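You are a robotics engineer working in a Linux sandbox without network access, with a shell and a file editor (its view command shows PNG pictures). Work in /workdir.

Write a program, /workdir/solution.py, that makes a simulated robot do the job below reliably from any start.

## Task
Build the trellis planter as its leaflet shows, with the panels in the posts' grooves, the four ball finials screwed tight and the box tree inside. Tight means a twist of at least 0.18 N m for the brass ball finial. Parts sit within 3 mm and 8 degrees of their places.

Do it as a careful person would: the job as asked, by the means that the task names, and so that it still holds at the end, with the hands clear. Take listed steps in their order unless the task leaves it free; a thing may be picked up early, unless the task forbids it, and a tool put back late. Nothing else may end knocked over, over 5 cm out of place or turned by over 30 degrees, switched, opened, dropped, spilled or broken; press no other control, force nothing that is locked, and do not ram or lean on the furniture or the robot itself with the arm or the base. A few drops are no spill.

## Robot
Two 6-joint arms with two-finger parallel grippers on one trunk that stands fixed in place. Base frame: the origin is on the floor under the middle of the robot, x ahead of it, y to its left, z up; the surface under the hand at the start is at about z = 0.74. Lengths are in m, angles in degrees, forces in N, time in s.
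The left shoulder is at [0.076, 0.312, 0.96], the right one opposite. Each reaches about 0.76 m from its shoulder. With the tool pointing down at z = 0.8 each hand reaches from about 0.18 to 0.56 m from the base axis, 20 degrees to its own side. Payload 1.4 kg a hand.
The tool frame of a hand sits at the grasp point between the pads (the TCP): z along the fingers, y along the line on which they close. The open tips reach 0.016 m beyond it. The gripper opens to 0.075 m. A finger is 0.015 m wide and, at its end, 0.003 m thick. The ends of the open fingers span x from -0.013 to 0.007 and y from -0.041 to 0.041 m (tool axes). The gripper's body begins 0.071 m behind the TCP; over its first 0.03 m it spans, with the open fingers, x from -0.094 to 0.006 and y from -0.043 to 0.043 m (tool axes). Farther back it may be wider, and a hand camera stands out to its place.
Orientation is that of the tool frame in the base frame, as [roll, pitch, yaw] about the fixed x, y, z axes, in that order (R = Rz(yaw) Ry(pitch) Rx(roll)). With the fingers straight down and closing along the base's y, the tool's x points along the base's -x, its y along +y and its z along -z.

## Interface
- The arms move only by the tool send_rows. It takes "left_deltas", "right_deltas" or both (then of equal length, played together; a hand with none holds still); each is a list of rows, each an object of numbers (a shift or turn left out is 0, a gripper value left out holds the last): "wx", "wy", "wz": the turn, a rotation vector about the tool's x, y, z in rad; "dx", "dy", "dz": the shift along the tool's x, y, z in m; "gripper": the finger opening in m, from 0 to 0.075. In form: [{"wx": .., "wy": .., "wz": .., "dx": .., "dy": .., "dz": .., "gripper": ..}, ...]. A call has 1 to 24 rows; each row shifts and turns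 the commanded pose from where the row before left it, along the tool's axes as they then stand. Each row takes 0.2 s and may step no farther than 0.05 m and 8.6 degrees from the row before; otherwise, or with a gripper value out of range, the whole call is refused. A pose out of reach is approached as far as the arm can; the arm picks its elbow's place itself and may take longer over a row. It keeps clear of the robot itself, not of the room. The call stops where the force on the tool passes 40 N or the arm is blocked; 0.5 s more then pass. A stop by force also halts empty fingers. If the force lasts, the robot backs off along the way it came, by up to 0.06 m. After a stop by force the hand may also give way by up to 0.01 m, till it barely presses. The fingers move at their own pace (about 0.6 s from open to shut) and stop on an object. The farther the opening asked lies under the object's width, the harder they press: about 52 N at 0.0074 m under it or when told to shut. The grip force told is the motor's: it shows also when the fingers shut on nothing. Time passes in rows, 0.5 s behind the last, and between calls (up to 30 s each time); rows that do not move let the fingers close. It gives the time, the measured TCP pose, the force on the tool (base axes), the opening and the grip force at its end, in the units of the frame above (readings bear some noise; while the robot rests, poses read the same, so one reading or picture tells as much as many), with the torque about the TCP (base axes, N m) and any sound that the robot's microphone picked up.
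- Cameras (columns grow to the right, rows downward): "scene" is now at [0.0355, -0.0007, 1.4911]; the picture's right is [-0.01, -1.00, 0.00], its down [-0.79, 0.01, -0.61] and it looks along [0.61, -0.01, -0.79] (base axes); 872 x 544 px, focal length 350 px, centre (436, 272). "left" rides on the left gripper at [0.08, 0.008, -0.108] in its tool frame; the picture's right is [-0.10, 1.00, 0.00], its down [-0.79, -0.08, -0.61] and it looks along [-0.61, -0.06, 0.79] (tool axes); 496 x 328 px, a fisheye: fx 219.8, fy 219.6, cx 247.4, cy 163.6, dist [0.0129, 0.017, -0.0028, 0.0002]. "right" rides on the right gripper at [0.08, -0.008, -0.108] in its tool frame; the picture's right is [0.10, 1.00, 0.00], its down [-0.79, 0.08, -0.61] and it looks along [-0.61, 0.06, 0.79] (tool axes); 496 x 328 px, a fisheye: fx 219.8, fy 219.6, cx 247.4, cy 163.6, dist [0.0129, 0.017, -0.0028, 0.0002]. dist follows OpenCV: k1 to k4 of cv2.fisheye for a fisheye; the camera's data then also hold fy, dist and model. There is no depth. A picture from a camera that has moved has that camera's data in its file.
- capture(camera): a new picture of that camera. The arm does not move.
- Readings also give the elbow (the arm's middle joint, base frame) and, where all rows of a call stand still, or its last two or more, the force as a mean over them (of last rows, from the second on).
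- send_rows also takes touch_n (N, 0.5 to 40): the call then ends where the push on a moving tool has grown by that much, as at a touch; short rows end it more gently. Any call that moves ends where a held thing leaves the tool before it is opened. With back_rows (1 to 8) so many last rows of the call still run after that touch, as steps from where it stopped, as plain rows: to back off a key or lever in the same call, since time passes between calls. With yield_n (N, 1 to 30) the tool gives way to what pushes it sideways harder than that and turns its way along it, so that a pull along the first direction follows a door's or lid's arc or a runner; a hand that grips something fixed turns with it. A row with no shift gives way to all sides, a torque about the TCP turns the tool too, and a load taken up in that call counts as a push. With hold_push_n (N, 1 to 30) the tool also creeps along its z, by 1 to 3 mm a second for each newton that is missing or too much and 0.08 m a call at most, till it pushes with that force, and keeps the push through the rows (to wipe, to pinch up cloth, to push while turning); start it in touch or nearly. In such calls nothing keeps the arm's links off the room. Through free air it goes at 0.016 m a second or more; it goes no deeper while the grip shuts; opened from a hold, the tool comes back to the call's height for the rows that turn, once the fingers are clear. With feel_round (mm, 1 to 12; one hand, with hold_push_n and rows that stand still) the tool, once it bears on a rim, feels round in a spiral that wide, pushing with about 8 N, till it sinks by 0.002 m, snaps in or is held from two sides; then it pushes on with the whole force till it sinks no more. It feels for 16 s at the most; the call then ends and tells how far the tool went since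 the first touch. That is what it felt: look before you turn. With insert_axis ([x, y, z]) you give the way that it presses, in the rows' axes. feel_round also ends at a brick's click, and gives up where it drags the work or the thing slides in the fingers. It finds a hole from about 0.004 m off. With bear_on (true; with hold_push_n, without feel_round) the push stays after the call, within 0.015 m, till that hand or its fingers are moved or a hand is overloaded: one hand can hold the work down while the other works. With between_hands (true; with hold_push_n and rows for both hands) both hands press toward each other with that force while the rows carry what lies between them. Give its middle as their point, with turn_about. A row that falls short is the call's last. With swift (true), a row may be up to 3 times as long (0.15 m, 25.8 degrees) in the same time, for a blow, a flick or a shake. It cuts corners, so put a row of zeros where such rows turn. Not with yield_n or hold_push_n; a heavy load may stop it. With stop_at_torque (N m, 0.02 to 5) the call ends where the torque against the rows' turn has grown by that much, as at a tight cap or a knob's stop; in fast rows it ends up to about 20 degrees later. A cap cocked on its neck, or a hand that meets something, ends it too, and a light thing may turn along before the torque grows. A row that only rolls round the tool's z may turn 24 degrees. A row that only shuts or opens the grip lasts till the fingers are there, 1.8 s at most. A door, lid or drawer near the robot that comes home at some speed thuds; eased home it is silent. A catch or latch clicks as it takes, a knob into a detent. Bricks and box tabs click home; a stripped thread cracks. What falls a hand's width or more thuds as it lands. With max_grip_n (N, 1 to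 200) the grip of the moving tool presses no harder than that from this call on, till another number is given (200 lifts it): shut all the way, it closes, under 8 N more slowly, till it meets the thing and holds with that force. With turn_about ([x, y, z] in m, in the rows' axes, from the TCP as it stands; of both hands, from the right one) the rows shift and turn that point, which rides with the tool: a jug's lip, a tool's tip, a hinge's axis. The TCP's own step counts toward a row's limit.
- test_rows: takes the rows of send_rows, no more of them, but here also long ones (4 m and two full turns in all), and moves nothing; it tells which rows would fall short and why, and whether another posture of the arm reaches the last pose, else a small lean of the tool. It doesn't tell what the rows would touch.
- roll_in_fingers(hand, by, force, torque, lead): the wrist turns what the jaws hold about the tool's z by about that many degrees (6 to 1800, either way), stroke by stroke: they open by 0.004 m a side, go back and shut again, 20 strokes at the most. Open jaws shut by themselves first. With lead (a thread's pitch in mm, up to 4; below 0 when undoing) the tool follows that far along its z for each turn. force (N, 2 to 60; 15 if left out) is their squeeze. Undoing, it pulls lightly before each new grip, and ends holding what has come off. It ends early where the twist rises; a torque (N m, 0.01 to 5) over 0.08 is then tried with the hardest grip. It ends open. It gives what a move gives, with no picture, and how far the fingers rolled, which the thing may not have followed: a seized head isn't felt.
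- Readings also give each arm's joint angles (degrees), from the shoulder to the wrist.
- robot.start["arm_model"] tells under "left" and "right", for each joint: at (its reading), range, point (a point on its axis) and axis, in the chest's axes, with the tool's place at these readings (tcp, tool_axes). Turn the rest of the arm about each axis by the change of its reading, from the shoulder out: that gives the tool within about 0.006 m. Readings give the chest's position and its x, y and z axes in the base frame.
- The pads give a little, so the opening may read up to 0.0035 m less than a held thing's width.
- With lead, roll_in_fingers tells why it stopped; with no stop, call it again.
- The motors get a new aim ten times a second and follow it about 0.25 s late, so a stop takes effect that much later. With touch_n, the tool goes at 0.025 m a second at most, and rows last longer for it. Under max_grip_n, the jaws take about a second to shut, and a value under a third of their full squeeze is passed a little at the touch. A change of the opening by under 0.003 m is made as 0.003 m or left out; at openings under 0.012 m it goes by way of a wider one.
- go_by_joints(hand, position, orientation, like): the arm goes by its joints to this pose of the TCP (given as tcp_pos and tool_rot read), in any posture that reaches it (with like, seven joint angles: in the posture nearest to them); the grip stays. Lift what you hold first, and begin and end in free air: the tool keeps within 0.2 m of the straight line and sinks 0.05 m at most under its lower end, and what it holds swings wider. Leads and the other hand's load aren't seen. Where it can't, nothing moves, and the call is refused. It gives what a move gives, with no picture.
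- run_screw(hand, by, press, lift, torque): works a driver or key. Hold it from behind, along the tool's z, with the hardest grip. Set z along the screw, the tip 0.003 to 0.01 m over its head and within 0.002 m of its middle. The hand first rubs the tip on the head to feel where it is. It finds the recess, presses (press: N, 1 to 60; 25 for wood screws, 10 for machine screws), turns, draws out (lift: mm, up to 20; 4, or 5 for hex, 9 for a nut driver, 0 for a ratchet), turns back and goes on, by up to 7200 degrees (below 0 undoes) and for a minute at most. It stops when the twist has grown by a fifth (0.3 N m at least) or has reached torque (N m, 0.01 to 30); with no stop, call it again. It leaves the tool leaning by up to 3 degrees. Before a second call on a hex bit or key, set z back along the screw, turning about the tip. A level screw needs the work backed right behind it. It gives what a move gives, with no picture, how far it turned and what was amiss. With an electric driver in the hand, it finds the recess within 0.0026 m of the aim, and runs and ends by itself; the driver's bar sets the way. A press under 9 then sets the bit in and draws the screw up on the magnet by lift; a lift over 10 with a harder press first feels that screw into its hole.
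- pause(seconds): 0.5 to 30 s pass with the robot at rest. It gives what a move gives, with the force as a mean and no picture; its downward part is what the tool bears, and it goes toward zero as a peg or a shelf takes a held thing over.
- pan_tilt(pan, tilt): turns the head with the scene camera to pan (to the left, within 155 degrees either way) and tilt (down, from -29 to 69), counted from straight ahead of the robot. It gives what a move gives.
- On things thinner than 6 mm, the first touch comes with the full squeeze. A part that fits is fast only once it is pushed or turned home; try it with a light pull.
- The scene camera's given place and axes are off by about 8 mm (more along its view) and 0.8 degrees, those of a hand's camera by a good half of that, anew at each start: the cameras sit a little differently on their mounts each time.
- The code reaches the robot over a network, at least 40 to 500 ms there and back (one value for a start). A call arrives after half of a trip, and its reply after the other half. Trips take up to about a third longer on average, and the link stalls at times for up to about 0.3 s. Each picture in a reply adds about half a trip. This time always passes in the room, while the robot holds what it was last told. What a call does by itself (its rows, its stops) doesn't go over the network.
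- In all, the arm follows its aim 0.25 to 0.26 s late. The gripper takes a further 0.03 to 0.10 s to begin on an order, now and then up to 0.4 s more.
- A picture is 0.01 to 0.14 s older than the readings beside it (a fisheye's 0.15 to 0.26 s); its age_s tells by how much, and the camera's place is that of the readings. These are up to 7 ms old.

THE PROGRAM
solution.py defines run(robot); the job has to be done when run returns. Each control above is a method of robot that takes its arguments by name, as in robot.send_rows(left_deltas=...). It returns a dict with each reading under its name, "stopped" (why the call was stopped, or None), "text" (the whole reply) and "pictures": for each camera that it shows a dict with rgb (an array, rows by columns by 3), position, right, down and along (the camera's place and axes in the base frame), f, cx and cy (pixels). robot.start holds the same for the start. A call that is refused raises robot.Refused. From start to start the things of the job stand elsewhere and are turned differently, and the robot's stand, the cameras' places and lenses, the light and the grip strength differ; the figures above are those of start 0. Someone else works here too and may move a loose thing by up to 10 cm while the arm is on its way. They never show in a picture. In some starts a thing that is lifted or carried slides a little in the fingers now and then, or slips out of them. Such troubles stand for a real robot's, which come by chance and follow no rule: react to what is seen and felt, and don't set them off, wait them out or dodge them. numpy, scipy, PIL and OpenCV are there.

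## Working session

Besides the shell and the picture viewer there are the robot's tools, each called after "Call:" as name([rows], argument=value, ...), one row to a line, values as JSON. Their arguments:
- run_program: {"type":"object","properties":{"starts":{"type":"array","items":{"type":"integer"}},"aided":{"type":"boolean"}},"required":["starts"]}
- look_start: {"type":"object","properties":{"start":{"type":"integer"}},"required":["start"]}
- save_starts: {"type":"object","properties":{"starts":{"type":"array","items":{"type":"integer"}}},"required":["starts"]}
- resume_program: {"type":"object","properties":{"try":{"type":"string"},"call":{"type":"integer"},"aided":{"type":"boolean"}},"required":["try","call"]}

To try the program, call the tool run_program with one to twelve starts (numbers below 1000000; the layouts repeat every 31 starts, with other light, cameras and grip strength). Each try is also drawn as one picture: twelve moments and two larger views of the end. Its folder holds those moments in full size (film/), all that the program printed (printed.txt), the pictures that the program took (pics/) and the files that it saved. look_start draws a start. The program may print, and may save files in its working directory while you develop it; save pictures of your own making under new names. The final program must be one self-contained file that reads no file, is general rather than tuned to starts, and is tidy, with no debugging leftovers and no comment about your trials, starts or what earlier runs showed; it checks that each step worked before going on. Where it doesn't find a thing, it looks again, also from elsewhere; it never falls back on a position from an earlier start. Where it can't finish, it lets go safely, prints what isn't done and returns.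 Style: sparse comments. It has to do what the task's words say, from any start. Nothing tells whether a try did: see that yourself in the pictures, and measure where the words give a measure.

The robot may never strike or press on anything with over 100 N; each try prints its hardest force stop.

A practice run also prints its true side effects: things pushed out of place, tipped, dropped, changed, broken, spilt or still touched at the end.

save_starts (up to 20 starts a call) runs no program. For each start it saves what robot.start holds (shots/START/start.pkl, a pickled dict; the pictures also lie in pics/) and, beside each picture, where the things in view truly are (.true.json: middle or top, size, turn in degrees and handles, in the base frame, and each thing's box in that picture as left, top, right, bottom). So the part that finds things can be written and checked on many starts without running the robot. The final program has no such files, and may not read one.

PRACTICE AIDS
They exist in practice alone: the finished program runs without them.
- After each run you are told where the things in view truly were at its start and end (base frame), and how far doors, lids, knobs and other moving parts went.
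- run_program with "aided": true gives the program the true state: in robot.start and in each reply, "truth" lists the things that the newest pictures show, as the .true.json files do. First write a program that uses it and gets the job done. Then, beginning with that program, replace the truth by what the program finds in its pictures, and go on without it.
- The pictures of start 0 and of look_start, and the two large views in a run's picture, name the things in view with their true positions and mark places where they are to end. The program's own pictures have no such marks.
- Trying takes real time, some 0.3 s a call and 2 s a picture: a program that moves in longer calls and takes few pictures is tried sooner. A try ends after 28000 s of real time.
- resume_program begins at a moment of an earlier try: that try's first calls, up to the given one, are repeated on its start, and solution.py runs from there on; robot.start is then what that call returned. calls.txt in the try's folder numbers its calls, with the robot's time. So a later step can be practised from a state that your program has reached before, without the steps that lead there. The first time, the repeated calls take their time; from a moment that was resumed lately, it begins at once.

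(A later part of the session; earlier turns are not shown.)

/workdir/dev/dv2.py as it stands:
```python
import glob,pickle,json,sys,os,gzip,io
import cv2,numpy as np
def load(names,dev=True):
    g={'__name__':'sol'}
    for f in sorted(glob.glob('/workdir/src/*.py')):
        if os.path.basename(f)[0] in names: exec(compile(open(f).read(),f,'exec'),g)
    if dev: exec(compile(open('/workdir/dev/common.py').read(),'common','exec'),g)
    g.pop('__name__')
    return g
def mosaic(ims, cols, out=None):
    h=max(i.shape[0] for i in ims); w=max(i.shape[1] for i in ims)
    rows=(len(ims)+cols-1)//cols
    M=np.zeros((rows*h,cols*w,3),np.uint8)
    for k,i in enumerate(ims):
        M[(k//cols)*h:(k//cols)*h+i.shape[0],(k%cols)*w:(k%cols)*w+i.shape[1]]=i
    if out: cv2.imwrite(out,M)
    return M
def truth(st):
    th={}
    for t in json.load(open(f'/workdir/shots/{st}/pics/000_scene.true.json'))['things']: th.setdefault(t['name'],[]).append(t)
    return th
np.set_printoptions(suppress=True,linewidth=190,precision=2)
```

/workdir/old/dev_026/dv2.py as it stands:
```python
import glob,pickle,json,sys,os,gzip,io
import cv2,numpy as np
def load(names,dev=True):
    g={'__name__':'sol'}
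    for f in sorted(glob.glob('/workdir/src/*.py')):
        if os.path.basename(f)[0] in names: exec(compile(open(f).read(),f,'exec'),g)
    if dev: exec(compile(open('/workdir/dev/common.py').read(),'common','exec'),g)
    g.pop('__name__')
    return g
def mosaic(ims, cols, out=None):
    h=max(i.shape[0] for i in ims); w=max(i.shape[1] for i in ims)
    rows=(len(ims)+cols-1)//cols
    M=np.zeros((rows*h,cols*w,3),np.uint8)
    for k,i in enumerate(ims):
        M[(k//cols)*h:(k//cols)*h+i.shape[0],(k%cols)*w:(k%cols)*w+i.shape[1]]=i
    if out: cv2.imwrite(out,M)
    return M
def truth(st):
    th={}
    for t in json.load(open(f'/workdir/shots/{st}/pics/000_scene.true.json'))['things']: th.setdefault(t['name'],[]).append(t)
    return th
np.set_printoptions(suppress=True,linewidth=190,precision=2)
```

Call:
run_program(starts=[56,57,58,59,60,61,62,63,64,65,66,67])

```text
start 56: the program ran to its end; ended at 2374 s after 745 calls; force stops 0; side effects: none; picture: runs/029_start56/film.png
truly, at the start (base frame, m): slate base middle [0.523, 0.022, 0.807], turned -81.0 degrees; grooved corner post middle [0.348, 0.245, 0.791], turned -99.0 degrees; trellis panel middle [0.368, 0.374, 0.792], turned -99.0 degrees; grooved corner post middle [0.406, 0.237, 0.791], turned -9.0 degrees; trellis panel middle [0.425, 0.365, 0.792], turned -99.0 degrees; grooved corner post middle [0.463, 0.228, 0.791], turned 81.0 degrees; trellis panel middle [0.482, 0.357, 0.792], turned -99.0 degrees; grooved corner post middle [0.52, 0.22, 0.791], turned 171.0 degrees; trellis panel middle [0.54, 0.348, 0.792], turned -99.0 degrees; square top rim middle [0.454, -0.182, 0.762], turned -77.0 degrees; potted box tree middle [0.609, -0.214, 0.838], turned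 -91.0 degrees; brass ball finial middle [0.331, -0.211, 0.756], turned -76.0 degrees; brass ball finial middle [0.489, -0.425, 0.756], turned -67.0 degrees; brass ball finial middle [0.351, -0.306, 0.756], turned -96.0 degrees; brass ball finial middle [0.446, -0.36, 0.756], turned -91.0 degrees; glass drip pan middle [0.433, 0.555, 0.75], turned -90.0 degrees
truly, at the end (base frame, m): slate base middle [0.326, 0.018, 0.807], turned -97.0 degrees; grooved corner post middle [0.277, 0.081, 0.809], turned -97.0 degrees; trellis panel middle [0.333, 0.074, 0.808], turned 173.0 degrees; grooved corner post middle [0.263, -0.031, 0.809], turned -6.0 degrees; trellis panel middle [0.319, -0.038, 0.808], turned 173.0 degrees; grooved corner post middle [0.374, -0.045, 0.809], turned 84.0 degrees; trellis panel middle [0.269, 0.024, 0.808], turned 83.0 degrees; grooved corner post middle [0.388, 0.067, 0.809], turned 173.0 degrees; trellis panel middle [0.38, 0.011, 0.808], turned 83.0 degrees; square top rim middle [0.327, 0.018, 0.857], turned -7.0 degrees; potted box tree middle [0.326, 0.019, 0.864], turned -52.0 degrees; brass ball finial middle [0.374, -0.045, 0.878], turned -93.0 degrees; brass ball finial middle [0.388, 0.067, 0.878], turned -42.0 degrees; brass ball finial middle [0.277, 0.08, 0.878], turned -59.0 degrees; brass ball finial middle [0.263, -0.031, 0.878], turned -50.0 degrees; glass drip pan middle [0.433, 0.555, 0.75], turned -90.0 degrees
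reached clear_way/18 troubles ['fetch_rim/8: the fingers do not get round the rim', 'fetch_rim/8: the fingers do not get round the rim', 'fetch_rim/8: the fingers do not get round the rim'] 3 cpu 217

start 57: the program ran to its end; ended at 2670 s after 656 calls; force stops 0; side effects: none; picture: runs/029_start57/film.png
truly, at the start (base frame, m): slate base middle [0.521, 0.079, 0.807], turned -88.0 degrees; grooved corner post middle [0.351, 0.226, 0.791], turned -84.0 degrees; trellis panel middle [0.337, 0.355, 0.792], turned -84.0 degrees; grooved corner post middle [0.409, 0.232, 0.791], turned 6.0 degrees; trellis panel middle [0.395, 0.361, 0.792], turned -84.0 degrees; grooved corner post middle [0.467, 0.238, 0.791], turned 96.0 degrees; trellis panel middle [0.453, 0.367, 0.792], turned -84.0 degrees; grooved corner post middle [0.524, 0.244, 0.791], turned -174.0 degrees; trellis panel middle [0.51, 0.374, 0.792], turned -84.0 degrees; square top rim middle [0.456, -0.107, 0.762], turned -103.0 degrees; potted box tree middle [0.611, -0.164, 0.838], turned -90.0 degrees; brass ball finial middle [0.359, -0.234, 0.756], turned -65.0 degrees; brass ball finial middle [0.545, -0.284, 0.756], turned -112.0 degrees; brass ball finial middle [0.471, -0.244, 0.756], turned -84.0 degrees; brass ball finial middle [0.453, -0.32, 0.756], turned -55.0 degrees; glass drip pan middle [0.433, 0.605, 0.75], turned -90.0 degrees
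truly, at the end (base frame, m): slate base middle [0.368, 0.046, 0.807], turned -93.0 degrees; grooved corner post middle [0.315, 0.105, 0.809], turned -95.0 degrees; trellis panel middle [0.371, 0.101, 0.808], turned -3.0 degrees; grooved corner post middle [0.309, -0.007, 0.809], turned -3.0 degrees; trellis panel middle [0.312, 0.049, 0.808], turned -93.0 degrees; grooved corner post middle [0.421, -0.013, 0.809], turned 86.0 degrees; trellis panel middle [0.365, -0.01, 0.808], turned -3.0 degrees; grooved corner post middle [0.427, 0.099, 0.809], turned 176.0 degrees; trellis panel middle [0.424, 0.042, 0.808], turned -93.0 degrees; square top rim middle [0.367, 0.045, 0.857], turned -93.0 degrees; potted box tree middle [0.368, 0.046, 0.864], turned -54.0 degrees; brass ball finial middle [0.427, 0.099, 0.878], turned -65.0 degrees; brass ball finial middle [0.421, -0.013, 0.878], turned -90.0 degrees; brass ball finial middle [0.315, 0.105, 0.878], turned -66.0 degrees; brass ball finial middle [0.309, -0.007, 0.878], turned -16.0 degrees; panel rack middle [0.43, 0.31, 0.753], turned -84.0 degrees
reached clear_way/18 troubles ['tighten/13: the finial does not come tight'] 1 cpu 168

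start 58: the program ran to its end; ended at 2528 s after 610 calls; force stops 0; side effects: none; picture: runs/029_start58/film.png
truly, at the start (base frame, m): slate base middle [0.563, 0.027, 0.807], turned -78.0 degrees; grooved corner post middle [0.482, 0.191, 0.791], turned -66.0 degrees; trellis panel middle [0.43, 0.31, 0.792], turned -66.0 degrees; grooved corner post middle [0.535, 0.214, 0.791], turned 24.0 degrees; trellis panel middle [0.483, 0.333, 0.792], turned -66.0 degrees; grooved corner post middle [0.588, 0.238, 0.791], turned 114.0 degrees; trellis panel middle [0.536, 0.357, 0.792], turned -66.0 degrees; grooved corner post middle [0.641, 0.261, 0.791], turned -156.0 degrees; trellis panel middle [0.589, 0.38, 0.792], turned -66.0 degrees; square top rim middle [0.343, -0.147, 0.762], turned -119.0 degrees; potted box tree middle [0.652, -0.161, 0.838], turned -100.0 degrees; brass ball finial middle [0.408, -0.3, 0.756], turned -119.0 degrees; brass ball finial middle [0.382, -0.398, 0.756], turned -78.0 degrees; brass ball finial middle [0.569, -0.326, 0.756], turned -62.0 degrees; brass ball finial middle [0.503, -0.363, 0.756], turned -116.0 degrees; rim rest middle [0.343, -0.147, 0.748], turned -119.0 degrees
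truly, at the end (base frame, m): slate base middle [0.326, 0.052, 0.807], turned -97.0 degrees; grooved corner post middle [0.277, 0.113, 0.809], turned -97.0 degrees; trellis panel middle [0.382, 0.045, 0.808], turned -97.0 degrees; grooved corner post middle [0.264, 0.002, 0.809], turned -7.0 degrees; trellis panel middle [0.334, 0.107, 0.808], turned -7.0 degrees; grooved corner post middle [0.375, -0.01, 0.809], turned 83.0 degrees; trellis panel middle [0.32, -0.003, 0.808], turned -6.0 degrees; grooved corner post middle [0.389, 0.101, 0.809], turned 173.0 degrees; trellis panel middle [0.271, 0.057, 0.808], turned 84.0 degrees; square top rim middle [0.325, 0.051, 0.857], turned -97.0 degrees; potted box tree middle [0.327, 0.053, 0.864], turned -59.0 degrees; brass ball finial middle [0.264, 0.002, 0.878], turned -94.0 degrees; brass ball finial middle [0.375, -0.01, 0.878], turned -40.0 degrees; brass ball finial middle [0.388, 0.101, 0.878], turned -40.0 degrees; brass ball finial middle [0.277, 0.114, 0.878], turned -85.0 degrees; glass drip pan middle [0.433, 0.555, 0.75], turned -90.0 degrees
reached clear_way/18 troubles [] 0 cpu 179

start 59: the program ran to its end; ended at 2376 s after 662 calls; force stops 0; side effects: none; picture: runs/029_start59/film.png
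truly, at the start (base frame, m): slate base middle [0.541, -0.008, 0.807], turned -96.0 degrees; grooved corner post middle [0.42, 0.274, 0.791], turned -78.0 degrees; trellis panel middle [0.394, 0.401, 0.792], turned -78.0 degrees; grooved corner post middle [0.477, 0.286, 0.791], turned 12.0 degrees; trellis panel middle [0.451, 0.413, 0.792], turned -78.0 degrees; grooved corner post middle [0.534, 0.298, 0.791], turned 102.0 degrees; trellis panel middle [0.508, 0.425, 0.792], turned -78.0 degrees; grooved corner post middle [0.591, 0.309, 0.791], turned -168.0 degrees; trellis panel middle [0.564, 0.437, 0.792], turned -78.0 degrees; square top rim middle [0.558, -0.194, 0.762], turned -85.0 degrees; potted box tree middle [0.707, -0.228, 0.838], turned -84.0 degrees; brass ball finial middle [0.35, -0.262, 0.756], turned -59.0 degrees; brass ball finial middle [0.408, -0.291, 0.756], turned -97.0 degrees; brass ball finial middle [0.448, -0.193, 0.756], turned -112.0 degrees; brass ball finial middle [0.458, -0.316, 0.756], turned -107.0 degrees; rim rest middle [0.558, -0.194, 0.748], turned -85.0 degrees
truly, at the end (base frame, m): slate base middle [0.33, 0.02, 0.807], turned -90.0 degrees; grooved corner post middle [0.274, 0.077, 0.809], turned -90.0 degrees; trellis panel middle [0.329, -0.036, 0.808], turned 0.0 degrees; grooved corner post middle [0.273, -0.036, 0.809], turned 0.0 degrees; trellis panel middle [0.33, 0.076, 0.808], turned 0.0 degrees; grooved corner post middle [0.386, 0.076, 0.809], turned 178.0 degrees; trellis panel middle [0.386, 0.02, 0.808], turned -90.0 degrees; grooved corner post middle [0.386, -0.036, 0.809], turned 91.0 degrees; trellis panel middle [0.274, 0.02, 0.808], turned 90.0 degrees; square top rim middle [0.33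, 0.02, 0.857], turned -90.0 degrees; potted box tree middle [0.329, 0.021, 0.864], turned -40.0 degrees; brass ball finial middle [0.274, 0.077, 0.878], turned -34.0 degrees; brass ball finial middle [0.274, -0.035, 0.878], turned -68.0 degrees; brass ball finial middle [0.386, 0.076, 0.878], turned -108.0 degrees; brass ball finial middle [0.386, -0.036, 0.878], turned -89.0 degrees; panel rack middle [0.49, 0.365, 0.753], turned -78.0 degrees
reached clear_way/18 troubles ['slide_base/0: the fingers do not get round the base'] 1 cpu 192

start 60: the program ran to its end; ended at 2494 s after 670 calls; force stops 0; side effects: none; picture: runs/029_start60/film.png
truly, at the start (base frame, m): slate base middle [0.618, 0.016, 0.807], turned -79.0 degrees; grooved corner post middle [0.494, 0.182, 0.791], turned -66.0 degrees; trellis panel middle [0.441, 0.301, 0.792], turned -66.0 degrees; grooved corner post middle [0.547, 0.206, 0.791], turned 24.0 degrees; trellis panel middle [0.494, 0.324, 0.792], turned -66.0 degrees; grooved corner post middle [0.6, 0.229, 0.791], turned 114.0 degrees; trellis panel middle [0.547, 0.348, 0.792], turned -66.0 degrees; grooved corner post middle [0.653, 0.253, 0.791], turned -156.0 degrees; trellis panel middle [0.6, 0.371, 0.792], turned -66.0 degrees; square top rim middle [0.459, -0.166, 0.762], turned -87.0 degrees; potted box tree middle [0.69, -0.146, 0.838], turned -75.0 degrees; brass ball finial middle [0.346, -0.287, 0.756], turned -105.0 degrees; brass ball finial middle [0.396, -0.387, 0.756], turned -64.0 degrees; brass ball finial middle [0.542, -0.316, 0.756], turned -78.0 degrees; brass ball finial middle [0.588, -0.374, 0.756], turned -79.0 degrees; glass drip pan middle [0.483, 0.555, 0.75],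 turned -90.0 degrees
truly, at the end (base frame, m): slate base middle [0.334, 0.03, 0.807], turned -91.0 degrees; grooved corner post middle [0.279, 0.088, 0.809], turned -92.0 degrees; trellis panel middle [0.336, 0.086, 0.808], turned -1.0 degrees; grooved corner post middle [0.276, -0.024, 0.809], turned 0.0 degrees; trellis panel middle [0.278, 0.032, 0.808], turned -92.0 degrees; grooved corner post middle [0.388, -0.027, 0.809], turned 86.0 degrees; trellis panel middle [0.389, 0.029, 0.808], turned -91.0 degrees; grooved corner post middle [0.391, 0.085, 0.809], turned 178.0 degrees; trellis panel middle [0.332, -0.025, 0.808], turned -1.0 degrees; square top rim middle [0.335, 0.03, 0.857], turned -91.0 degrees; potted box tree middle [0.335, 0.031, 0.864], turned -38.0 degrees; brass ball finial middle [0.277, -0.025, 0.878], turned -89.0 degrees; brass ball finial middle [0.391, 0.085, 0.878], turned -22.0 degrees; brass ball finial middle [0.279, 0.087, 0.878], turned -38.0 degrees; brass ball finial middle [0.388, -0.027, 0.878], turned -51.0 degrees; glass drip pan middle [0.483, 0.555, 0.75], turned -90.0 degrees
reached clear_way/18 troubles [] 0 cpu 183

start 61: the program ran to its end; ended at 3321 s after 986 calls; force stops 0; side effects: none; picture: runs/029_start61/film.png
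truly, at the start (base frame, m): slate base middle [0.526, 0.006, 0.807], turned -104.0 degrees; grooved corner post middle [0.403, 0.258, 0.791], turned -119.0 degrees; trellis panel middle [0.466, 0.371, 0.792], turned -119.0 degrees; grooved corner post middle [0.454, 0.23, 0.791], turned -29.0 degrees; trellis panel middle [0.517, 0.343, 0.792], turned -119.0 degrees; grooved corner post middle [0.505, 0.202, 0.791], turned 61.0 degrees; trellis panel middle [0.568, 0.316, 0.792], turned -119.0 degrees; grooved corner post middle [0.556, 0.174, 0.791], turned 151.0 degrees; trellis panel middle [0.618, 0.288, 0.792], turned -119.0 degrees; square top rim middle [0.464, -0.184, 0.762], turned -90.0 degrees; potted box tree middle [0.669, -0.181, 0.838], turned -97.0 degrees; brass ball finial middle [0.528, -0.37, 0.756], turned -69.0 degrees; brass ball finial middle [0.357, -0.389, 0.756], turned -90.0 degrees; brass ball finial middle [0.571, -0.182, 0.756], turned -126.0 degrees; brass ball finial middle [0.583, -0.286, 0.756], turned -101.0 degrees; glass drip pan middle [0.433, 0.555, 0.75], turned -90.0 degrees
truly, at the end (base frame, m): slate base middle [0.324, 0.032, 0.807], turned -91.0 degrees; grooved corner post middle [0.381, 0.087, 0.809], turned -178.0 degrees; trellis panel middle [0.325, 0.088, 0.808], turned 179.0 degrees; grooved corner post middle [0.268, 0.09, 0.809], turned -91.0 degrees; trellis panel middle [0.267, 0.034, 0.808], turned 88.0 degrees; grooved corner post middle [0.266, -0.022, 0.809], turned -1.0 degrees; trellis panel middle [0.38, 0.032, 0.808], turned 89.0 degrees; grooved corner post middle [0.378, -0.025, 0.809], turned 88.0 degrees; trellis panel middle [0.322, -0.023, 0.808], turned 179.0 degrees; square top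 rim middle [0.323, 0.032, 0.857], turned -91.0 degrees; potted box tree middle [0.324, 0.034, 0.864], turned -57.0 degrees; brass ball finial middle [0.269, 0.089, 0.878], turned -32.0 degrees; brass ball finial middle [0.266, -0.023, 0.878], turned -40.0 degrees; brass ball finial middle [0.381, 0.087, 0.878], turned -128.0 degrees; brass ball finial middle [0.378, -0.025, 0.878], turned -110.0 degrees; glass drip pan middle [0.433, 0.555, 0.75], turned -90.0 degrees
reached clear_way/18 troubles ['fetch_finial/10: the finial slipped out of the fingers', 'thread_on/11: the finial slipped out of the fingers', 'tighten/15: the finial does not come tight', 'tighten/15: the finial does not come tight'] 4 cpu 285

start 62: the program ran to its end; ended at 2276 s after 650 calls; force stops 0; side effects: none; picture: runs/029_start62/film.png
truly, at the start (base frame, m): slate base middle [0.524, 0.031, 0.807], turned -89.0 degrees; grooved corner post middle [0.454, 0.304, 0.791], turned -100.0 degrees; trellis panel middle [0.477, 0.432, 0.792], turned -100.0 degrees; grooved corner post middle [0.511, 0.294, 0.791], turned -10.0 degrees; trellis panel middle [0.534, 0.422, 0.792], turned -100.0 degrees; grooved corner post middle [0.568, 0.284, 0.791], turned 80.0 degrees; trellis panel middle [0.591, 0.412, 0.792], turned -100.0 degrees; grooved corner post middle [0.625, 0.273, 0.791], turned 170.0 degrees; trellis panel middle [0.648, 0.401, 0.792], turned -100.0 degrees; square top rim middle [0.46, -0.157, 0.762], turned -99.0 degrees; potted box tree middle [0.645, -0.251, 0.838], turned -94.0 degrees; brass ball finial middle [0.429, -0.28, 0.756], turned -66.0 degrees; brass ball finial middle [0.335, -0.364, 0.756], turned -105.0 degrees; brass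 ball finial middle [0.52, -0.306, 0.756], turned -75.0 degrees; brass ball finial middle [0.53, -0.382, 0.756], turned -115.0 degrees; glass drip pan middle [0.433, 0.555, 0.75], turned -90.0 degrees
truly, at the end (base frame, m): slate base middle [0.32, 0.036, 0.807], turned -92.0 degrees; grooved corner post middle [0.378, 0.09, 0.809], turned 176.0 degrees; trellis panel middle [0.322, 0.093, 0.808], turned 178.0 degrees; grooved corner post middle [0.266, 0.094, 0.809], turned -92.0 degrees; trellis panel middle [0.318, -0.019, 0.808], turned 178.0 degrees; grooved corner post middle [0.262, -0.018, 0.809], turned -2.0 degrees; trellis panel middle [0.375, 0.034, 0.808], turned 88.0 degrees; grooved corner post middle [0.374, -0.022, 0.809], turned 89.0 degrees; trellis panel middle [0.264, 0.038, 0.808], turned 88.0 degrees; square top rim middle [0.321, 0.035, 0.857], turned -92.0 degrees; potted box tree middle [0.321, 0.035, 0.864], turned -53.0 degrees; brass ball finial middle [0.378, 0.09, 0.878], turned -42.0 degrees; brass ball finial middle [0.262, -0.018, 0.878], turned -60.0 degrees; brass ball finial middle [0.266, 0.094, 0.878], turned -40.0 degrees; brass ball finial middle [0.374, -0.022, 0.878], turned -87.0 degrees; glass drip pan middle [0.433, 0.555, 0.75], turned -90.0 degrees
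reached clear_way/18 troubles [] 0 cpu 167

start 63: the program ran to its end; ended at 1170 s after 563 calls; force stops 0; side effects: none; picture: runs/029_start63/film.png
truly, at the start (base frame, m): slate base middle [0.527, 0.024, 0.807], turned -92.0 degrees; grooved corner post middle [0.354, 0.257, 0.791], turned -115.0 degrees; trellis panel middle [0.41, 0.374, 0.792], turned -115.0 degrees; grooved corner post middle [0.406, 0.232, 0.791], turned -25.0 degrees; trellis panel middle [0.462, 0.35, 0.792], turned -115.0 degrees; grooved corner post middle [0.458, 0.207, 0.791], turned 65.0 degrees; trellis panel middle [0.514, 0.325, 0.792], turned -115.0 degrees; grooved corner post middle [0.511, 0.182, 0.791], turned 155.0 degrees; trellis panel middle [0.567, 0.3, 0.792], turned -115.0 degrees; square top rim middle [0.473, -0.174, 0.762], turned -80.0 degrees; potted box tree middle [0.67, -0.243, 0.838], turned -90.0 degrees; brass ball finial middle [0.297, -0.174, 0.756], turned -56.0 degrees; brass ball finial middle [0.413, -0.359, 0.756], turned -112.0 degrees; brass ball finial middle [0.535, -0.333, 0.756], turned -118.0 degrees; brass ball finial middle [0.51, -0.414, 0.756], turned -106.0 degrees; rim rest middle [0.473, -0.174, 0.748], turned -80.0 degrees
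truly, at the end (base frame, m): slate base middle [0.332, 0.017, 0.807], turned -97.0 degrees; grooved corner post middle [0.394, 0.066, 0.809], turned 173.0 degrees; trellis panel middle [0.339, 0.073, 0.808], turned 173.0 degrees; grooved corner post middle [0.283, 0.079, 0.809], turned -97.0 degrees; trellis panel middle [0.277, 0.023, 0.808], turned 83.0 degrees; grooved corner post middle [0.27, -0.032, 0.809], turned -9.0 degrees; trellis panel middle [0.387, 0.011, 0.808], turned 84.0 degrees; grooved corner post middle [0.382, -0.046, 0.809], turned 83.0 degrees; trellis panel middle [0.539, 0.006, 0.782], turned 141.0 degrees; square top rim middle [0.473, -0.174, 0.762], turned -80.0 degrees; potted box tree middle [0.67, -0.243, 0.838], turned -90.0 degrees; brass ball finial middle [0.297, -0.174, 0.756], turned -56.0 degrees; brass ball finial middle [0.413, -0.359, 0.756], turned -112.0 degrees; brass ball finial middle [0.535, -0.333, 0.756], turned -118.0 degrees; brass ball finial middle [0.51, -0.414, 0.756], turned -106.0 degrees; glass drip pan middle [0.433, 0.555, 0.75], turned -90.0 degrees
Stopped because a pose is out of reach. Not done: 1 x panel to fit, 1 x rim to fit, 4 x finial to fit, 1 x tree to fit, 4 x finial to tighten
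reached slide_in/7 troubles ['slide_in/7: a pose is out of reach', 'slide_in/7: a pose is out of reach', 'slide_in/7: a pose is out of reach', 'slide_in/7: a pose is out of reach', 'slide_in/7: a pose is out of reach', 'slide_in/7: a pose is out of reach'] 12 cpu 168

start 64: the program ran to its end; ended at 2442 s after 638 calls; force stops 0; side effects: none; picture: runs/029_start64/film.png
truly, at the start (base frame, m): slate base middle [0.545, 0.043, 0.807], turned -92.0 degrees; grooved corner post middle [0.315, 0.242, 0.791], turned -77.0 degrees; trellis panel middle [0.285, 0.369, 0.792], turned -77.0 degrees; grooved corner post middle [0.371, 0.256, 0.791], turned 13.0 degrees; trellis panel middle [0.342, 0.382, 0.792], turned -77.0 degrees; grooved corner post middle [0.428, 0.269, 0.791], turned 103.0 degrees; trellis panel middle [0.398, 0.396, 0.792], turned -77.0 degrees; grooved corner post middle [0.484, 0.282, 0.791], turned -167.0 degrees; trellis panel middle [0.455, 0.409, 0.792], turned -77.0 degrees; square top rim middle [0.422, -0.175, 0.762], turned -112.0 degrees; potted box tree middle [0.628, -0.133, 0.838], turned -92.0 degrees; brass ball finial middle [0.528, -0.31, 0.756], turned -108.0 degrees; brass ball finial middle [0.449, -0.416, 0.756], turned -73.0 degrees; brass ball finial middle [0.38, -0.324, 0.756], turned -115.0 degrees; brass ball finial middle [0.357, -0.377, 0.756], turned -77.0 degrees; panel rack middle [0.382, 0.335, 0.753], turned -77.0 degrees
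truly, at the end (base frame, m): slate base middle [0.332, 0.03, 0.807], turned -87.0 degrees; grooved corner post middle [0.273, 0.084, 0.809], turned -87.0 degrees; trellis panel middle [0.33, 0.086, 0.808], turned 3.0 degrees; grooved corner post middle [0.279, -0.028, 0.809], turned 3.0 degrees; trellis panel middle [0.388, 0.033, 0.808], turned -87.0 degrees; grooved corner post middle [0.385, 0.089, 0.809], turned -177.0 degrees; trellis panel middle [0.276, 0.028, 0.808], turned -87.0 degrees; grooved corner post middle [0.391, -0.023, 0.809], turned 92.0 degrees; trellis panel middle [0.334, -0.025, 0.808], turned 3.0 degrees; square top rim middle [0.331, 0.031, 0.857], turned -87.0 degrees; potted box tree middle [0.331, 0.032, 0.864], turned -55.0 degrees; brass ball finial middle [0.274, 0.084, 0.878], turned -71.0 degrees; brass ball finial middle [0.386, 0.089, 0.878], turned -30.0 degrees; brass ball finial middle [0.391, -0.023, 0.878], turned -107.0 degrees; brass ball finial middle [0.279, -0.028, 0.878], turned -30.0 degrees; panel rack middle [0.382, 0.335, 0.753], turned -77.0 degrees
reached clear_way/18 troubles [] 0 cpu 178

start 65: the program ran to its end; ended at 1313 s after 625 calls; force stops 0; side effects: tp panel1 is still touched; picture: runs/029_start65/film.png
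truly, at the start (base frame, m): slate base middle [0.56, 0.013, 0.807], turned -125.0 degrees; grooved corner post middle [0.405, 0.21, 0.791], turned -73.0 degrees; trellis panel middle [0.367, 0.334, 0.792], turned -73.0 degrees; grooved corner post middle [0.46, 0.227, 0.791], turned 17.0 degrees; trellis panel middle [0.422, 0.351, 0.792], turned -73.0 degrees; grooved corner post middle [0.516, 0.244, 0.791], turned 107.0 degrees; trellis panel middle [0.478, 0.368, 0.792], turned -73.0 degrees; grooved corner post middle [0.571, 0.261, 0.791], turned -163.0 degrees; trellis panel middle [0.533, 0.385, 0.792], turned -73.0 degrees; square top rim middle [0.519, -0.192, 0.762], turned -93.0 degrees; potted box tree middle [0.67, -0.228, 0.838], turned -82.0 degrees; brass ball finial middle [0.331, -0.173, 0.756], turned -112.0 degrees; brass ball finial middle [0.401, -0.379, 0.756], turned -76.0 degrees; brass ball finial middle [0.499, -0.311, 0.756], turned -100.0 degrees; brass ball finial middle [0.503, -0.376, 0.756], turned -128.0 degrees; glass drip pan middle [0.483, 0.555, 0.75], turned -90.0 degrees
truly, at the end (base frame, m): slate base middle [0.32, 0.017, 0.807], turned -95.0 degrees; grooved corner post middle [0.269, 0.077, 0.809], turned -89.0 degrees; trellis panel middle [0.325, 0.073, 0.808], turned -5.0 degrees; grooved corner post middle [0.26, -0.035, 0.809], turned -10.0 degrees; trellis panel middle [0.371, 0.415, 0.941], turned 10.0 degrees; grooved corner post middle [0.381, 0.068, 0.809], turned 175.0 degrees; trellis panel middle [0.478, 0.368, 0.792], turned -73.0 degrees; grooved corner post middle [0.372, -0.043, 0.809], turned 85.0 degrees; trellis panel middle [0.533, 0.385, 0.792], turned -73.0 degrees; square top rim middle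 [0.519, -0.192, 0.762], turned -93.0 degrees; potted box tree middle [0.67, -0.228, 0.838], turned -82.0 degrees; brass ball finial middle [0.331, -0.173, 0.756], turned -112.0 degrees; brass ball finial middle [0.401, -0.379, 0.756], turned -76.0 degrees; brass ball finial middle [0.499, -0.311, 0.756], turned -100.0 degrees; brass ball finial middle [0.503, -0.376, 0.756], turned -128.0 degrees; panel rack middle [0.466, 0.307, 0.753], turned -73.0 degrees
Stopped because a pose is out of reach. Not done: 3 x panel to fit, 1 x rim to fit, 4 x finial to fit, 1 x tree to fit, 4 x finial to tighten
reached slide_in/5 troubles ['slide_in/5: the panel does not go in', 'slide_in/5: the panel does not go in', 'slide_in/5: the panel does not go in', 'slide_in/5: a pose is out of reach', 'slide_in/5: a pose is out of reach', 'slide_in/5: a pose is out of reach'] 12 cpu 227

start 66: the program ran to its end; ended at 2962 s after 885 calls; force stops 0; side effects: none; picture: runs/029_start66/film.png
truly, at the start (base frame, m): slate base middle [0.545, -0.007, 0.807], turned -84.0 degrees; grooved corner post middle [0.433, 0.213, 0.791], turned -66.0 degrees; trellis panel middle [0.38, 0.332, 0.792], turned -66.0 degrees; grooved corner post middle [0.486, 0.237, 0.791], turned 24.0 degrees; trellis panel middle [0.433, 0.356, 0.792], turned -66.0 degrees; grooved corner post middle [0.539, 0.261, 0.791], turned 114.0 degrees; trellis panel middle [0.486, 0.38, 0.792], turned -66.0 degrees; grooved corner post middle [0.592, 0.285, 0.791], turned -156.0 degrees; trellis panel middle [0.538, 0.403, 0.792], turned -66.0 degrees; square top rim middle [0.531, -0.193, 0.762], turned -97.0 degrees; potted box tree middle [0.701, -0.218, 0.838], turned -76.0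 degrees; brass ball finial middle [0.371, -0.301, 0.756], turned -101.0 degrees; brass ball finial middle [0.383, -0.373, 0.756], turned -117.0 degrees; brass ball finial middle [0.412, -0.244, 0.756], turned -84.0 degrees; brass ball finial middle [0.567, -0.361, 0.756], turned -109.0 degrees; glass drip pan middle [0.483, 0.555, 0.75], turned -90.0 degrees
truly, at the end (base frame, m): slate base middle [0.322, 0.013, 0.807], turned -90.0 degrees; grooved corner post middle [0.265, 0.069, 0.809], turned -90.0 degrees; trellis panel middle [0.321, 0.07, 0.808], turned 0.0 degrees; grooved corner post middle [0.266, -0.043, 0.809], turned 1.0 degrees; trellis panel middle [0.377, 0.014, 0.808], turned -90.0 degrees; grooved corner post middle [0.378, 0.07, 0.809], turned 179.0 degrees; trellis panel middle [0.265, 0.013, 0.808], turned -89.0 degrees; grooved corner post middle [0.378, -0.042, 0.809], turned 90.0 degrees; trellis panel middle [0.322, -0.042, 0.808], turned 0.0 degrees; square top rim middle [0.322, 0.014, 0.857], turned -90.0 degrees; potted box tree middle [0.323, 0.015, 0.864], turned -33.0 degrees; brass ball finial middle [0.378, -0.042, 0.878], turned -88.0 degrees; brass ball finial middle [0.265, 0.069, 0.878], turned -64.0 degrees; brass ball finial middle [0.377, 0.07, 0.878], turned 49.0 degrees; brass ball finial middle [0.266, -0.043, 0.878], turned -101.0 degrees; panel rack middle [0.482, 0.318, 0.753], turned -66.0 degrees
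reached clear_way/18 troubles ['thread_on/11: the finial slipped out of the fingers', 'stand_up/11: the fingers do not get round the finial'] 2 cpu 271

start 67: the program ran to its end; ended at 2506 s after 721 calls; force stops 0; side effects: none; picture: runs/029_start67/film.png
truly, at the start (base frame, m): slate base middle [0.546, 0.028, 0.807], turned -81.0 degrees; grooved corner post middle [0.463, 0.189, 0.791], turned -73.0 degrees; trellis panel middle [0.424, 0.313, 0.792], turned -73.0 degrees; grooved corner post middle [0.518, 0.206, 0.791], turned 17.0 degrees; trellis panel middle [0.479, 0.33, 0.792], turned -73.0 degrees; grooved corner post middle [0.573, 0.223, 0.791], turned 107.0 degrees; trellis panel middle [0.535, 0.347, 0.792], turned -73.0 degrees; grooved corner post middle [0.629, 0.24, 0.791], turned -163.0 degrees; trellis panel middle [0.59, 0.364, 0.792], turned -73.0 degrees; square top rim middle [0.465, -0.158, 0.762], turned -86.0 degrees; potted box tree middle [0.669, -0.245, 0.838], turned -121.0 degrees; brass ball finial middle [0.318, -0.264, 0.756], turned -85.0 degrees; brass ball finial middle [0.537, -0.425, 0.756], turned -118.0 degrees; brass ball finial middle [0.39, -0.303, 0.756], turned -64.0 degrees; brass ball finial middle [0.465, -0.357, 0.756], turned -71.0 degrees; rim rest middle [0.465, -0.158, 0.748], turned -86.0 degrees
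truly, at the end (base frame, m): slate base middle [0.321, 0.024, 0.807], turned -90.0 degrees; grooved corner post middle [0.265, 0.08, 0.809], turned -90.0 degrees; trellis panel middle [0.322, -0.032, 0.808], turned 0.0 degrees; grooved corner post middle [0.265, -0.032, 0.809], turned -1.0 degrees; trellis panel middle [0.376, 0.023, 0.808], turned -90.0 degrees; grooved corner post middle [0.377, -0.032, 0.809], turned 90.0 degrees; trellis panel middle [0.266, 0.024, 0.808], turned -90.0 degrees; grooved corner post middle [0.377, 0.079, 0.809], turned 178.0 degrees; trellis panel middle [0.321, 0.08, 0.808], turned 180.0 degrees; square top rim middle [0.32, 0.025, 0.857], turned -90.0 degrees; potted box tree middle [0.321, 0.025, 0.864], turned -75.0 degrees; brass ball finial middle [0.265, 0.08, 0.878], turned -57.0 degrees; brass ball finial middle [0.377, -0.032, 0.878], turned -87.0 degrees; brass ball finial middle [0.265, -0.032, 0.878], turned -33.0 degrees; brass ball finial middle [0.377, 0.08, 0.878], turned -78.0 degrees; glass drip pan middle [0.433, 0.555, 0.75], turned -90.0 degrees
reached clear_way/18 troubles ['fetch_finial/11: the finial is not where it was'] 1 cpu 198
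```

```bash
cd /workdir; sed -n '/== fetch_panel\/7/,$p' runs/029_start63/log.txt | grep -v '^  File\|^    [a-z~^]\|^        \|^Traceback\|^<run\|guess' | cut -c1-190 | head -70
```

```text
== fetch_panel/7 call 334 t 655 real 1029
cost 6 of 14
way left panel [571.5 292.6 750.1 | 0.1 0.3 -116.2] tool [567.6 284.9 830.1 | -179.9 20.3 -116.1]
   look 171 call 339 panel+rack 0.76 moved [-1.1  0.5  0.2] [ 0.1  0.1 -0.1] (0.3s)
   look 172 call 341 panel+rack 0.73 moved [-0.8 -0.3 -0. ] [ 0.   0.1 -0.2] (0.2s)
   look 173 call 343 panel+rack 0.74 moved [ 1.   0.6 -0. ] [ 0.  -0.   0.2] (0.3s)
settled left [1.1 2.  0.6] q [  3.  57.  53.  61. 109.  66.]
   look 174 call 349 panel 0.79 moved [-5.1  0.   0.5] [-0.1  2.6  0.3] (0.2s)
   look 175 call 349 panel 0.78 moved [0. 0. 0.] [0. 0. 0.] (0.2s)
gap 0.005
== slide_in/7 call 349 t 685 real 1049
   look 176 call 353 base+panel+post 0.83 moved [ 0.5 -0.7  0.1] [-0.2  0.1  0.1] (0.8s)
   look 177 call 353 panel 0.56 moved [ 0.4  0.2 -0.1] [ 0.2 -0.2 -0. ] (0.2s)
   look 178 call 353 panel 0.61 moved [ 5.5 -0.  -1.1] [-0.  -3.  -0.1] (0.2s)
   look 179 call 353 panel 0.68 moved [0. 0. 0.] [0. 0. 0.] (0.3s)
seen [0. 0.] [ -7.6   2.3 105.8] tilt 3.0 
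   look 180 call 355 base+panel+post 0.84 moved [-0.1 -0.8  0.1] [-0.   0.1 -0.2] (0.9s)
seen [0. 0.] [ -7.3   2.3 107.2] tilt 1.2 
   look 181 call 357 base+panel+post 0.83 moved [-3.8 -2.6 -1.1] [-0.1  0.3 -0.2] (0.8s)
seen [0. 0.] [14.  -1.5 94.8] tilt 2.9 
missed [0. 0.] [14.  -1.5 94.8] tilt 2.9 
   look 182 call 359 base+panel+post 0.84 moved [1.3 1.4 0.3] [ 0. -0. -0.] (0.9s)
   look 183 call 359 panel 0.30 moved [0. 0. 0.] [0. 0. 0.] (0.1s)
   look 184 call 359 panel 0.62 moved [23.6 -0.2  3.9] [ -0.1 -17.2  -0. ] (0.2s)
   look 185 call 359 panel 0.61 moved [0. 0. 0.] [0. 0. 0.] (0.3s)
seen [0. 0.] [ -9.6   2.3 109.2] tilt 14.3 
   look 186 call 361 base+panel+post 0.81 moved [1.3 0.7 0.8] [-0.  -0.1  0.4] (0.9s)
seen [0. 0.] [-2.  -1.4 94.4] tilt 0.6 
   look 187 call 363 base+panel+post 0.81 moved [ 0.3 -1.   0.9] [-0.2 -0.1  0.1] (0.8s)
seen [0. 0.] [ 0.2  0.3 75.4] tilt 0.2 
TROUBLE slide_in/7 a pose is out of reach call 364
gaps [0.005, 0.0403] q [array([ 60.,  21., 102.,  31., 118.,  46.]), array([-38.,   4., 101.,  76.,  90., -13.])] truth []
== regroup/7 call 364 t 720 real 1101
   look 188 call 372 base+panel+post 0.89 moved [-1.4  0.2 -1. ] [-0.  -0.2  2.8] (0.8s)
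   look 189 call 372 rim 0.90 moved [ 1.1 -1.1  0.1] [-0. -0. -3.] (0.2s)
   look 190 call 372 tree 0.92 moved [-1.8 -1.  -0.1] [0. 0. 0.] (0.2s)
== slide_in/7 call 372 t 735 real 1120
   look 191 call 375 base+panel+post 0.81 moved [ 0.2 -1.   1. ] [-0.2  0.1  0.4] (0.7s)
   look 192 call 375 panel 0.57 moved [ 0.2 -0.  -0.3] [-0.  -0.1 -0. ] (0.1s)
   look 193 call 375 panel 0.58 moved [0. 0. 0.] [0. 0. 0.] (0.2s)
   look 194 call 375 panel 0.68 moved [0. 0. 0.] [0. 0. 0.] (0.2s)
   look 195 call 375 panel 0.57 moved [0. 0. 0.] [0. 0. 0.] (0.5s)
seen [0. 0.] [ -1.2   0.9 102.4] tilt 0.3 
   look 196 call 377 base+panel+post 0.81 moved [-1.1 -1.1  0.1] [-0.   0.  -0.3] (0.7s)
seen [0. 0.] [ 0.8  0.6 95.6] tilt 0.1 
   look 197 call 379 base+panel+post 0.80 moved [0.6 0.5 0.4] [-0.1 -0.   0.1] (0.8s)
seen [0. 0.] [-0.9 -0.6 76.3] tilt 0.3 
TROUBLE slide_in/7 a pose is out of reach call 380
gaps [0.005, 0.0524] q [array([ 60.,  21., 102.,  31., 119.,  46.]), array([-38.,   4., 100.,  76.,  90., -13.])] truth []
== regroup/7 call 380 t 756 real 1145
   look 198 call 388 base+panel+post 0.89 moved [-1.3 -0.1 -0.4] [-0.  -0.1 -2.9] (0.7s)
   look 199 call 388 rim 0.90 moved [ 1.7 -1.1  0.1] [-0.  -0.   2.9] (0.2s)
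   look 200 call 388 tree 0.92 moved [-1.4 -0.9 -0.1] [0. 0. 0.] (0.2s)
== slide_in/7 call 388 t 771 real 1162
   look 201 call 391 base+panel+post 0.81 moved [ 0.2 -0.5  0.5] [-0.3 -0.  -0.1] (0.8s)
   look 202 call 391 panel 0.66 moved [-0. -0.  0.] [-0.  -0.1 -0. ] (0.1s)
   look 203 call 391 panel 0.66 moved [0. 0. 0.] [0. 0. 0.] (0.2s)
   look 204 call 391 panel 0.62 moved [0. 0. 0.] [0. 0. 0.] (0.3s)
   look 205 call 391 panel 0.58 moved [0. 0. 0.] [0. 0. 0.] (0.6s)
seen [0. 0.] [ -0.    0.2 103.7] tilt 0.3 
   look 206 call 393 base+panel+post 0.82 moved [-1.3 -1.4 -0.3] [-0.1  0.1  0.1] (0.7s)
seen [0. 0.] [ 1.4  0.2 98.5] tilt 0.1 
   look 207 call 395 base+panel+post 0.79 moved [0.3 0.1 0.3] [-0.1 -0.  -0. ] (0.8s)
seen [0. 0.] [-0.   0.2 76.3] tilt 0.2 
TROUBLE slide_in/7 a pose is out of reach call 396
gaps [0.005, 0.0644] q [array([ 60.,  21., 102.,  31., 119.,  46.]), array([-38.,   4., 100.,  76.,  90., -13.])] truth []
== regroup/7 call 396 t 792 real 1188
   look 208 call 404 base+panel+post 0.89 moved [-1.5 -0.1 -0.1] [-0. -0. -3.] (0.8s)
   look 209 call 404 rim 0.90 moved [ 1.4 -1.1  0. ] [-0.  -0.  -2.9] (0.2s)
   look 210 call 404 tree 0.92 moved [-1.6 -0.7 -0. ] [ 0.  0. -0.] (0.2s)
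```

```bash
cd /workdir && sed -n '/== fetch_post\/0/,$p' runs/029_start65/log.txt | grep  '^seated\|^==\|^missed\|^way\|TROUBLE\|^down' | cut -c1-190 | head -70
```

```text
== fetch_post/0 call 115 t 211 real 382
way left post [414.7 208.8 748.0 | 0.0 -0.0 -73.3] tool [413.8 211.7 826.5 | 180.0 10.0 106.7]
== slide_in/0 call 128 t 243 real 428
down [0. 0.] [-0.4 -0.8  2.9] tilt 0.1 
seated post [-0.0 0.1 0.6 | -0.0 -0.0 0.2] 
== fetch_post/1 call 146 t 280 real 509
way left post [468.8 226.2 747.9 | -0.0 -0.1 17.2] tool [467.8 228.9 826.1 | 179.9 15.0 107.2]
== slide_in/1 call 158 t 303 real 545
down [0. 0.] [ 0.4 -1.7  3.9] tilt 0.4 
seated post [0.1 -0.1 0.0 | 0.0 0.0 -1.2] 
== fetch_post/2 call 175 t 339 real 612
way left post [524.8 242.9 748.0 | -0.2 0.0 107.1] tool [523.7 245.6 826.2 | 179.8 15.0 107.1]
== slide_in/2 call 187 t 363 real 643
missed [0. 0.] [ -1.8   0.4 106.1] tilt 0.2 
down [0.5 0. ] [ 1.6 -1.4  5. ] tilt 0.3 
seated post [-0.1 0.2 0.1 | -0.1 -0.0 0.7] 
== fetch_post/3 call 211 t 414 real 758
way left post [579.5 260.4 748.2 | -0.0 0.2 -162.9] tool [576.7 259.6 825.9 | 180.0 25.2 -162.9]
== slide_in/3 call 223 t 437 real 781
down [0. 0.] [ 1.4 -2.   6.3] tilt 0.6 
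seated post [-0.1 -0.2 0.0 | 0.0 -0.0 -0.3] 
== fetch_panel/4 call 241 t 477 real 838
way left panel [375.4 334.2 750.0 | 0.2 0.1 -73.2] tool [373.5 339.5 831.3 | 179.7 9.9 106.8]
== slide_in/4 call 252 t 499 real 857
down [0. 0.] [-2.   1.1  2.9] tilt 0.2 
seated panel [0.0 0.3 1.2 | -0.1 0.0 -0.3] 
== fetch_panel/5 call 267 t 531 real 898
way left panel [431.2 352.5 750.2 | 0.2 0.1 -73.3] tool [429.3 357.9 831.4 | 179.8 9.9 106.7]
== slide_in/5 call 279 t 556 real 925
missed [0. 0.] [-0.7  4.8 84.2] tilt 0.6 
missed [0. 0.] [-1.2  5.7 84.5] tilt 0.6 
missed [0. 0.] [-1.1 13.6 87.7] tilt 2.3 
missed [0. 0.] [-1.  13.7 87.6] tilt 2.1 
missed [0. 0.] [-0.7 14.1 87.4] tilt 2.1 
missed [0. 0.] [-0.9 13.9 87.4] tilt 2.2 
missed [0. 0.] [-0.8 14.7 87.5] tilt 2.6 
missed [0. 0.] [-0.6 14.4 87.4] tilt 2.4 
missed [0. 0.] [-0.8 14.4 87.5] tilt 2.3 
missed [0. 0.] [-0.9 14.3 87.3] tilt 2.1 
missed [0. 0.] [-0.6 14.4 87.5] tilt 2.1 
missed [0. 0.] [-0.7 14.4 87.6] tilt 2.2 
TROUBLE slide_in/5 the panel does not go in call 355
== regroup/5 call 355 t 705 real 1201
== slide_in/5 call 361 t 717 real 1219
missed [0. 0.] [  5.3 -16.7 103.4] tilt 5.2 
missed [0. 0.] [  6.4 -23.6 101.2] tilt 6.3 
missed [0. 0.] [  6.7 -25.3 100.8] tilt 6.7 
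missed [0. 0.] [  7.7 -26.6 100.3] tilt 7.0 
missed [0. 0.] [  7.4 -25.2 100.7] tilt 6.8 
missed [0. 0.] [  6.5 -22.6 100.9] tilt 6.1 
missed [0. 0.] [  6.8 -19.9 100.7] tilt 5.7 
missed [0. 0.] [ 6.5 -5.7 99. ] tilt 3.0 
missed [0. 0.] [ 5.9 -2.4 98.8] tilt 2.8 
missed [0. 0.] [ 5.9 -0.8 98.7] tilt 2.4 
missed [0. 0.] [ 6.7  4.3 98.9] tilt 2.5 
missed [0. 0.] [ 6.5  5.1 98.6] tilt 2.2 
TROUBLE slide_in/5 the panel does not go in call 436
== regroup/5 call 436 t 871 real 1514
== slide_in/5 call 443 t 887 real 1535
down [0. 0.] [-31.9  16.6  10.1] tilt 6.8 
missed [0. 0.] [-31.9  16.6  10.1] tilt 6.8 
down [0. 0.] [-31.4  16.5   9.7] tilt 6.6 
missed [0. 0.] [-31.4  16.5   9.7] tilt 6.6 
down [0. 0.] [-29.2  13.6  13.4] tilt 5.7 
missed [0. 0.] [-29.2  13.6  13.4] tilt 5.7 
down [0. 0.] [-18.1  12.2  17.7] tilt 4.1 
missed [0. 0.] [-18.1  12.2  17.7] tilt 4.1 
down [0. 0.] [-19.1  16.3  17.7] tilt 4.8 
missed [0. 0.] [-19.1  16.3  17.7] tilt 4.8 
missed [0. 0.] [-14.1  10.6  70. ] tilt 4.1 
```

```bash
cd /workdir && grep -A14 'TROUBLE slide_in' runs/029_start63/log.txt | head -18; sed -n '/== slide_in\/5 call 279/,/call 300/p' runs/029_start65/log.txt | cut -c1-150 | head -40; cd dev; python show.py 029_start63 174 177 180 181 184 187 -s 1.3 -c 3; cp ../v/a.png ../v/b.png
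```

```text
TROUBLE slide_in/7 a pose is out of reach call 364
Traceback (most recent call last):
  File "solution.py", line 1757, in slide_in
    if fit.height < entry - 4 * MM and tilt_of(fit.part.pose) < 4 and fit.lower(release):
                                                                      ~~~~~~~~~^^^^^^^^^
  File "solution.py", line 2079, in g
    r=f(self,*a,**k)
  File "solution.py", line 1633, in lower
    self.arm.line(self.goal(max(before - 25 * MM, height)), free=False, speed=0.01)
    ~~~~~~~~~~~~~^^^^^^^^^^^^^^^^^^^^^^^^^^^^^^^^^^^^^^^^^^^^^^^^^^^^^^^^^^^^^^^^^^
  File "solution.py", line 933, in line
    raise Trouble('a pose is out of reach')
<run_path>.Trouble: a pose is out of reach
gaps [0.005, 0.0403] q [array([ 60.,  21., 102.,  31., 118.,  46.]), array([-38.,   4., 101.,  76.,  90., -13.])] truth []
== regroup/7 call 364 t 720 real 1101
--
TROUBLE slide_in/7 a pose is out of reach call 380
Traceback (most recent call last):
== slide_in/5 call 279 t 556 real 925
   look 141 call 283 base+panel+post 0.79 moved [-0.   0.5  0.7] [-0.   0.1 -0. ] (0.8s)
   look 142 call 283 panel 0.60 moved [-0.   0.1  0.2] [0.  0.1 0.1] (0.2s)
   look 143 call 283 panel 0.62 moved [0. 0. 0.] [0. 0. 0.] (0.2s)
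   look 144 call 283 panel 0.78 moved [ 2.9 -0.2  8.6] [ -0.4 -21.6  -0.8] (0.3s)
seen [0. 0.] [ -1.6  -2.8 113.9] tilt 21.8 
   look 145 call 285 base+panel+post 0.81 moved [-0.8  1.3  1.3] [-0.   0.  -0.4] (0.7s)
seen [0. 0.] [ 0.  -0.9 99. ] tilt 0.4 
   look 146 call 287 base+panel+post 0.83 moved [ 0.4 -2.2  0.2] [-0.2  0.   0.1] (0.7s)
seen [0. 0.] [-0.7  4.8 84.2] tilt 0.6 
missed [0. 0.] [-0.7  4.8 84.2] tilt 0.6 
   look 147 call 289 base+panel+post 0.81 moved [-1.5  2.4 -0.1] [ 0.1  0.1 -0. ] (0.6s)
   look 148 call 289 panel 0.63 moved [-0.9  0.   0.1] [ 0.1 -0.   0. ] (0.1s)
   look 149 call 289 panel 0.65 moved [0. 0. 0.] [0. 0. 0.] (0.1s)
   look 150 call 289 panel 0.65 moved [0. 0. 0.] [0. 0. 0.] (0.2s)
seen [0. 0.] [ 0.7  3.  93.9] tilt 0.4 
   look 151 call 291 base+panel+post 0.84 moved [ 0.8 -0.4  0.5] [-0.   0.  -0.1] (0.7s)
seen [0. 0.] [-0.4  0.1 98.1] tilt 0.2 
   look 152 call 293 base+panel+post 0.82 moved [-0.3 -1.8 -0.4] [-0.1  0.1  0. ] (0.7s)
seen [0. 0.] [-1.2  5.7 84.5] tilt 0.6 
missed [0. 0.] [-1.2  5.7 84.5] tilt 0.6 
   look 153 call 295 base+panel+post 0.83 moved [-0.9  2.  -0. ] [0.1 0.1 0. ] (0.8s)
   look 154 call 295 panel 0.64 moved [-11.5  -0.    5.7] [-0.1  8.4  0. ] (0.1s)
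   look 155 call 295 panel 0.65 moved [0. 0. 0.] [0. 0. 0.] (0.1s)
   look 156 call 295 panel 0.49 moved [0. 0. 0.] [0. 0. 0.] (0.2s)
seen [0. 0.] [  1.   14.5 100.5] tilt 8.7 
   look 157 call 297 base+panel+post 0.85 moved [ 0.3 -3.3  0.4] [-0.3 -0.1  0.2] (0.8s)
seen [0. 0.] [-1.1 10.7 97.7] tilt 2.0 
   look 158 call 299 base+panel+post 0.84 moved [-0.8 -1.7 -0.7] [-0.1  0.2 -0.1] (0.7s)
seen [0. 0.] [-1.1 13.6 87.7] tilt 2.3 
missed [0. 0.] [-1.1 13.6 87.7] tilt 2.3 
   look 159 call 301 base+panel+post 0.88 moved [-0.5  2.9  0.1] [0.2 0.1 0. ] (0.8s)
   look 160 call 301 panel 0.67 moved [-0.5  0.  -0.2] [0.  0.3 0. ] (0.2s)
   look 161 call 301 panel 0.60 moved [0. 0. 0.] [0. 0. 0.] (0.2s)
   look 162 call 301 panel 0.71 moved [0. 0. 0.] [0. 0. 0.] (0.2s)
seen [0. 0.] [  1.   10.  109.3] tilt 2.1 
   look 163 call 303 base+panel+post 0.84 moved [ 0.4 -2.5  0.6] [-0.2 -0.1  0.1] (0.7s)
seen [0. 0.] [-0.6 10.6 99.6] tilt 1.7 
   look 164 call 305 base+panel+post 0.84 moved [-0.6 -1.6 -0.3] [-0.1  0.1 -0.3] (0.8s)
seen [0. 0.] [-1.  13.7 87.6] tilt 2.1 
```

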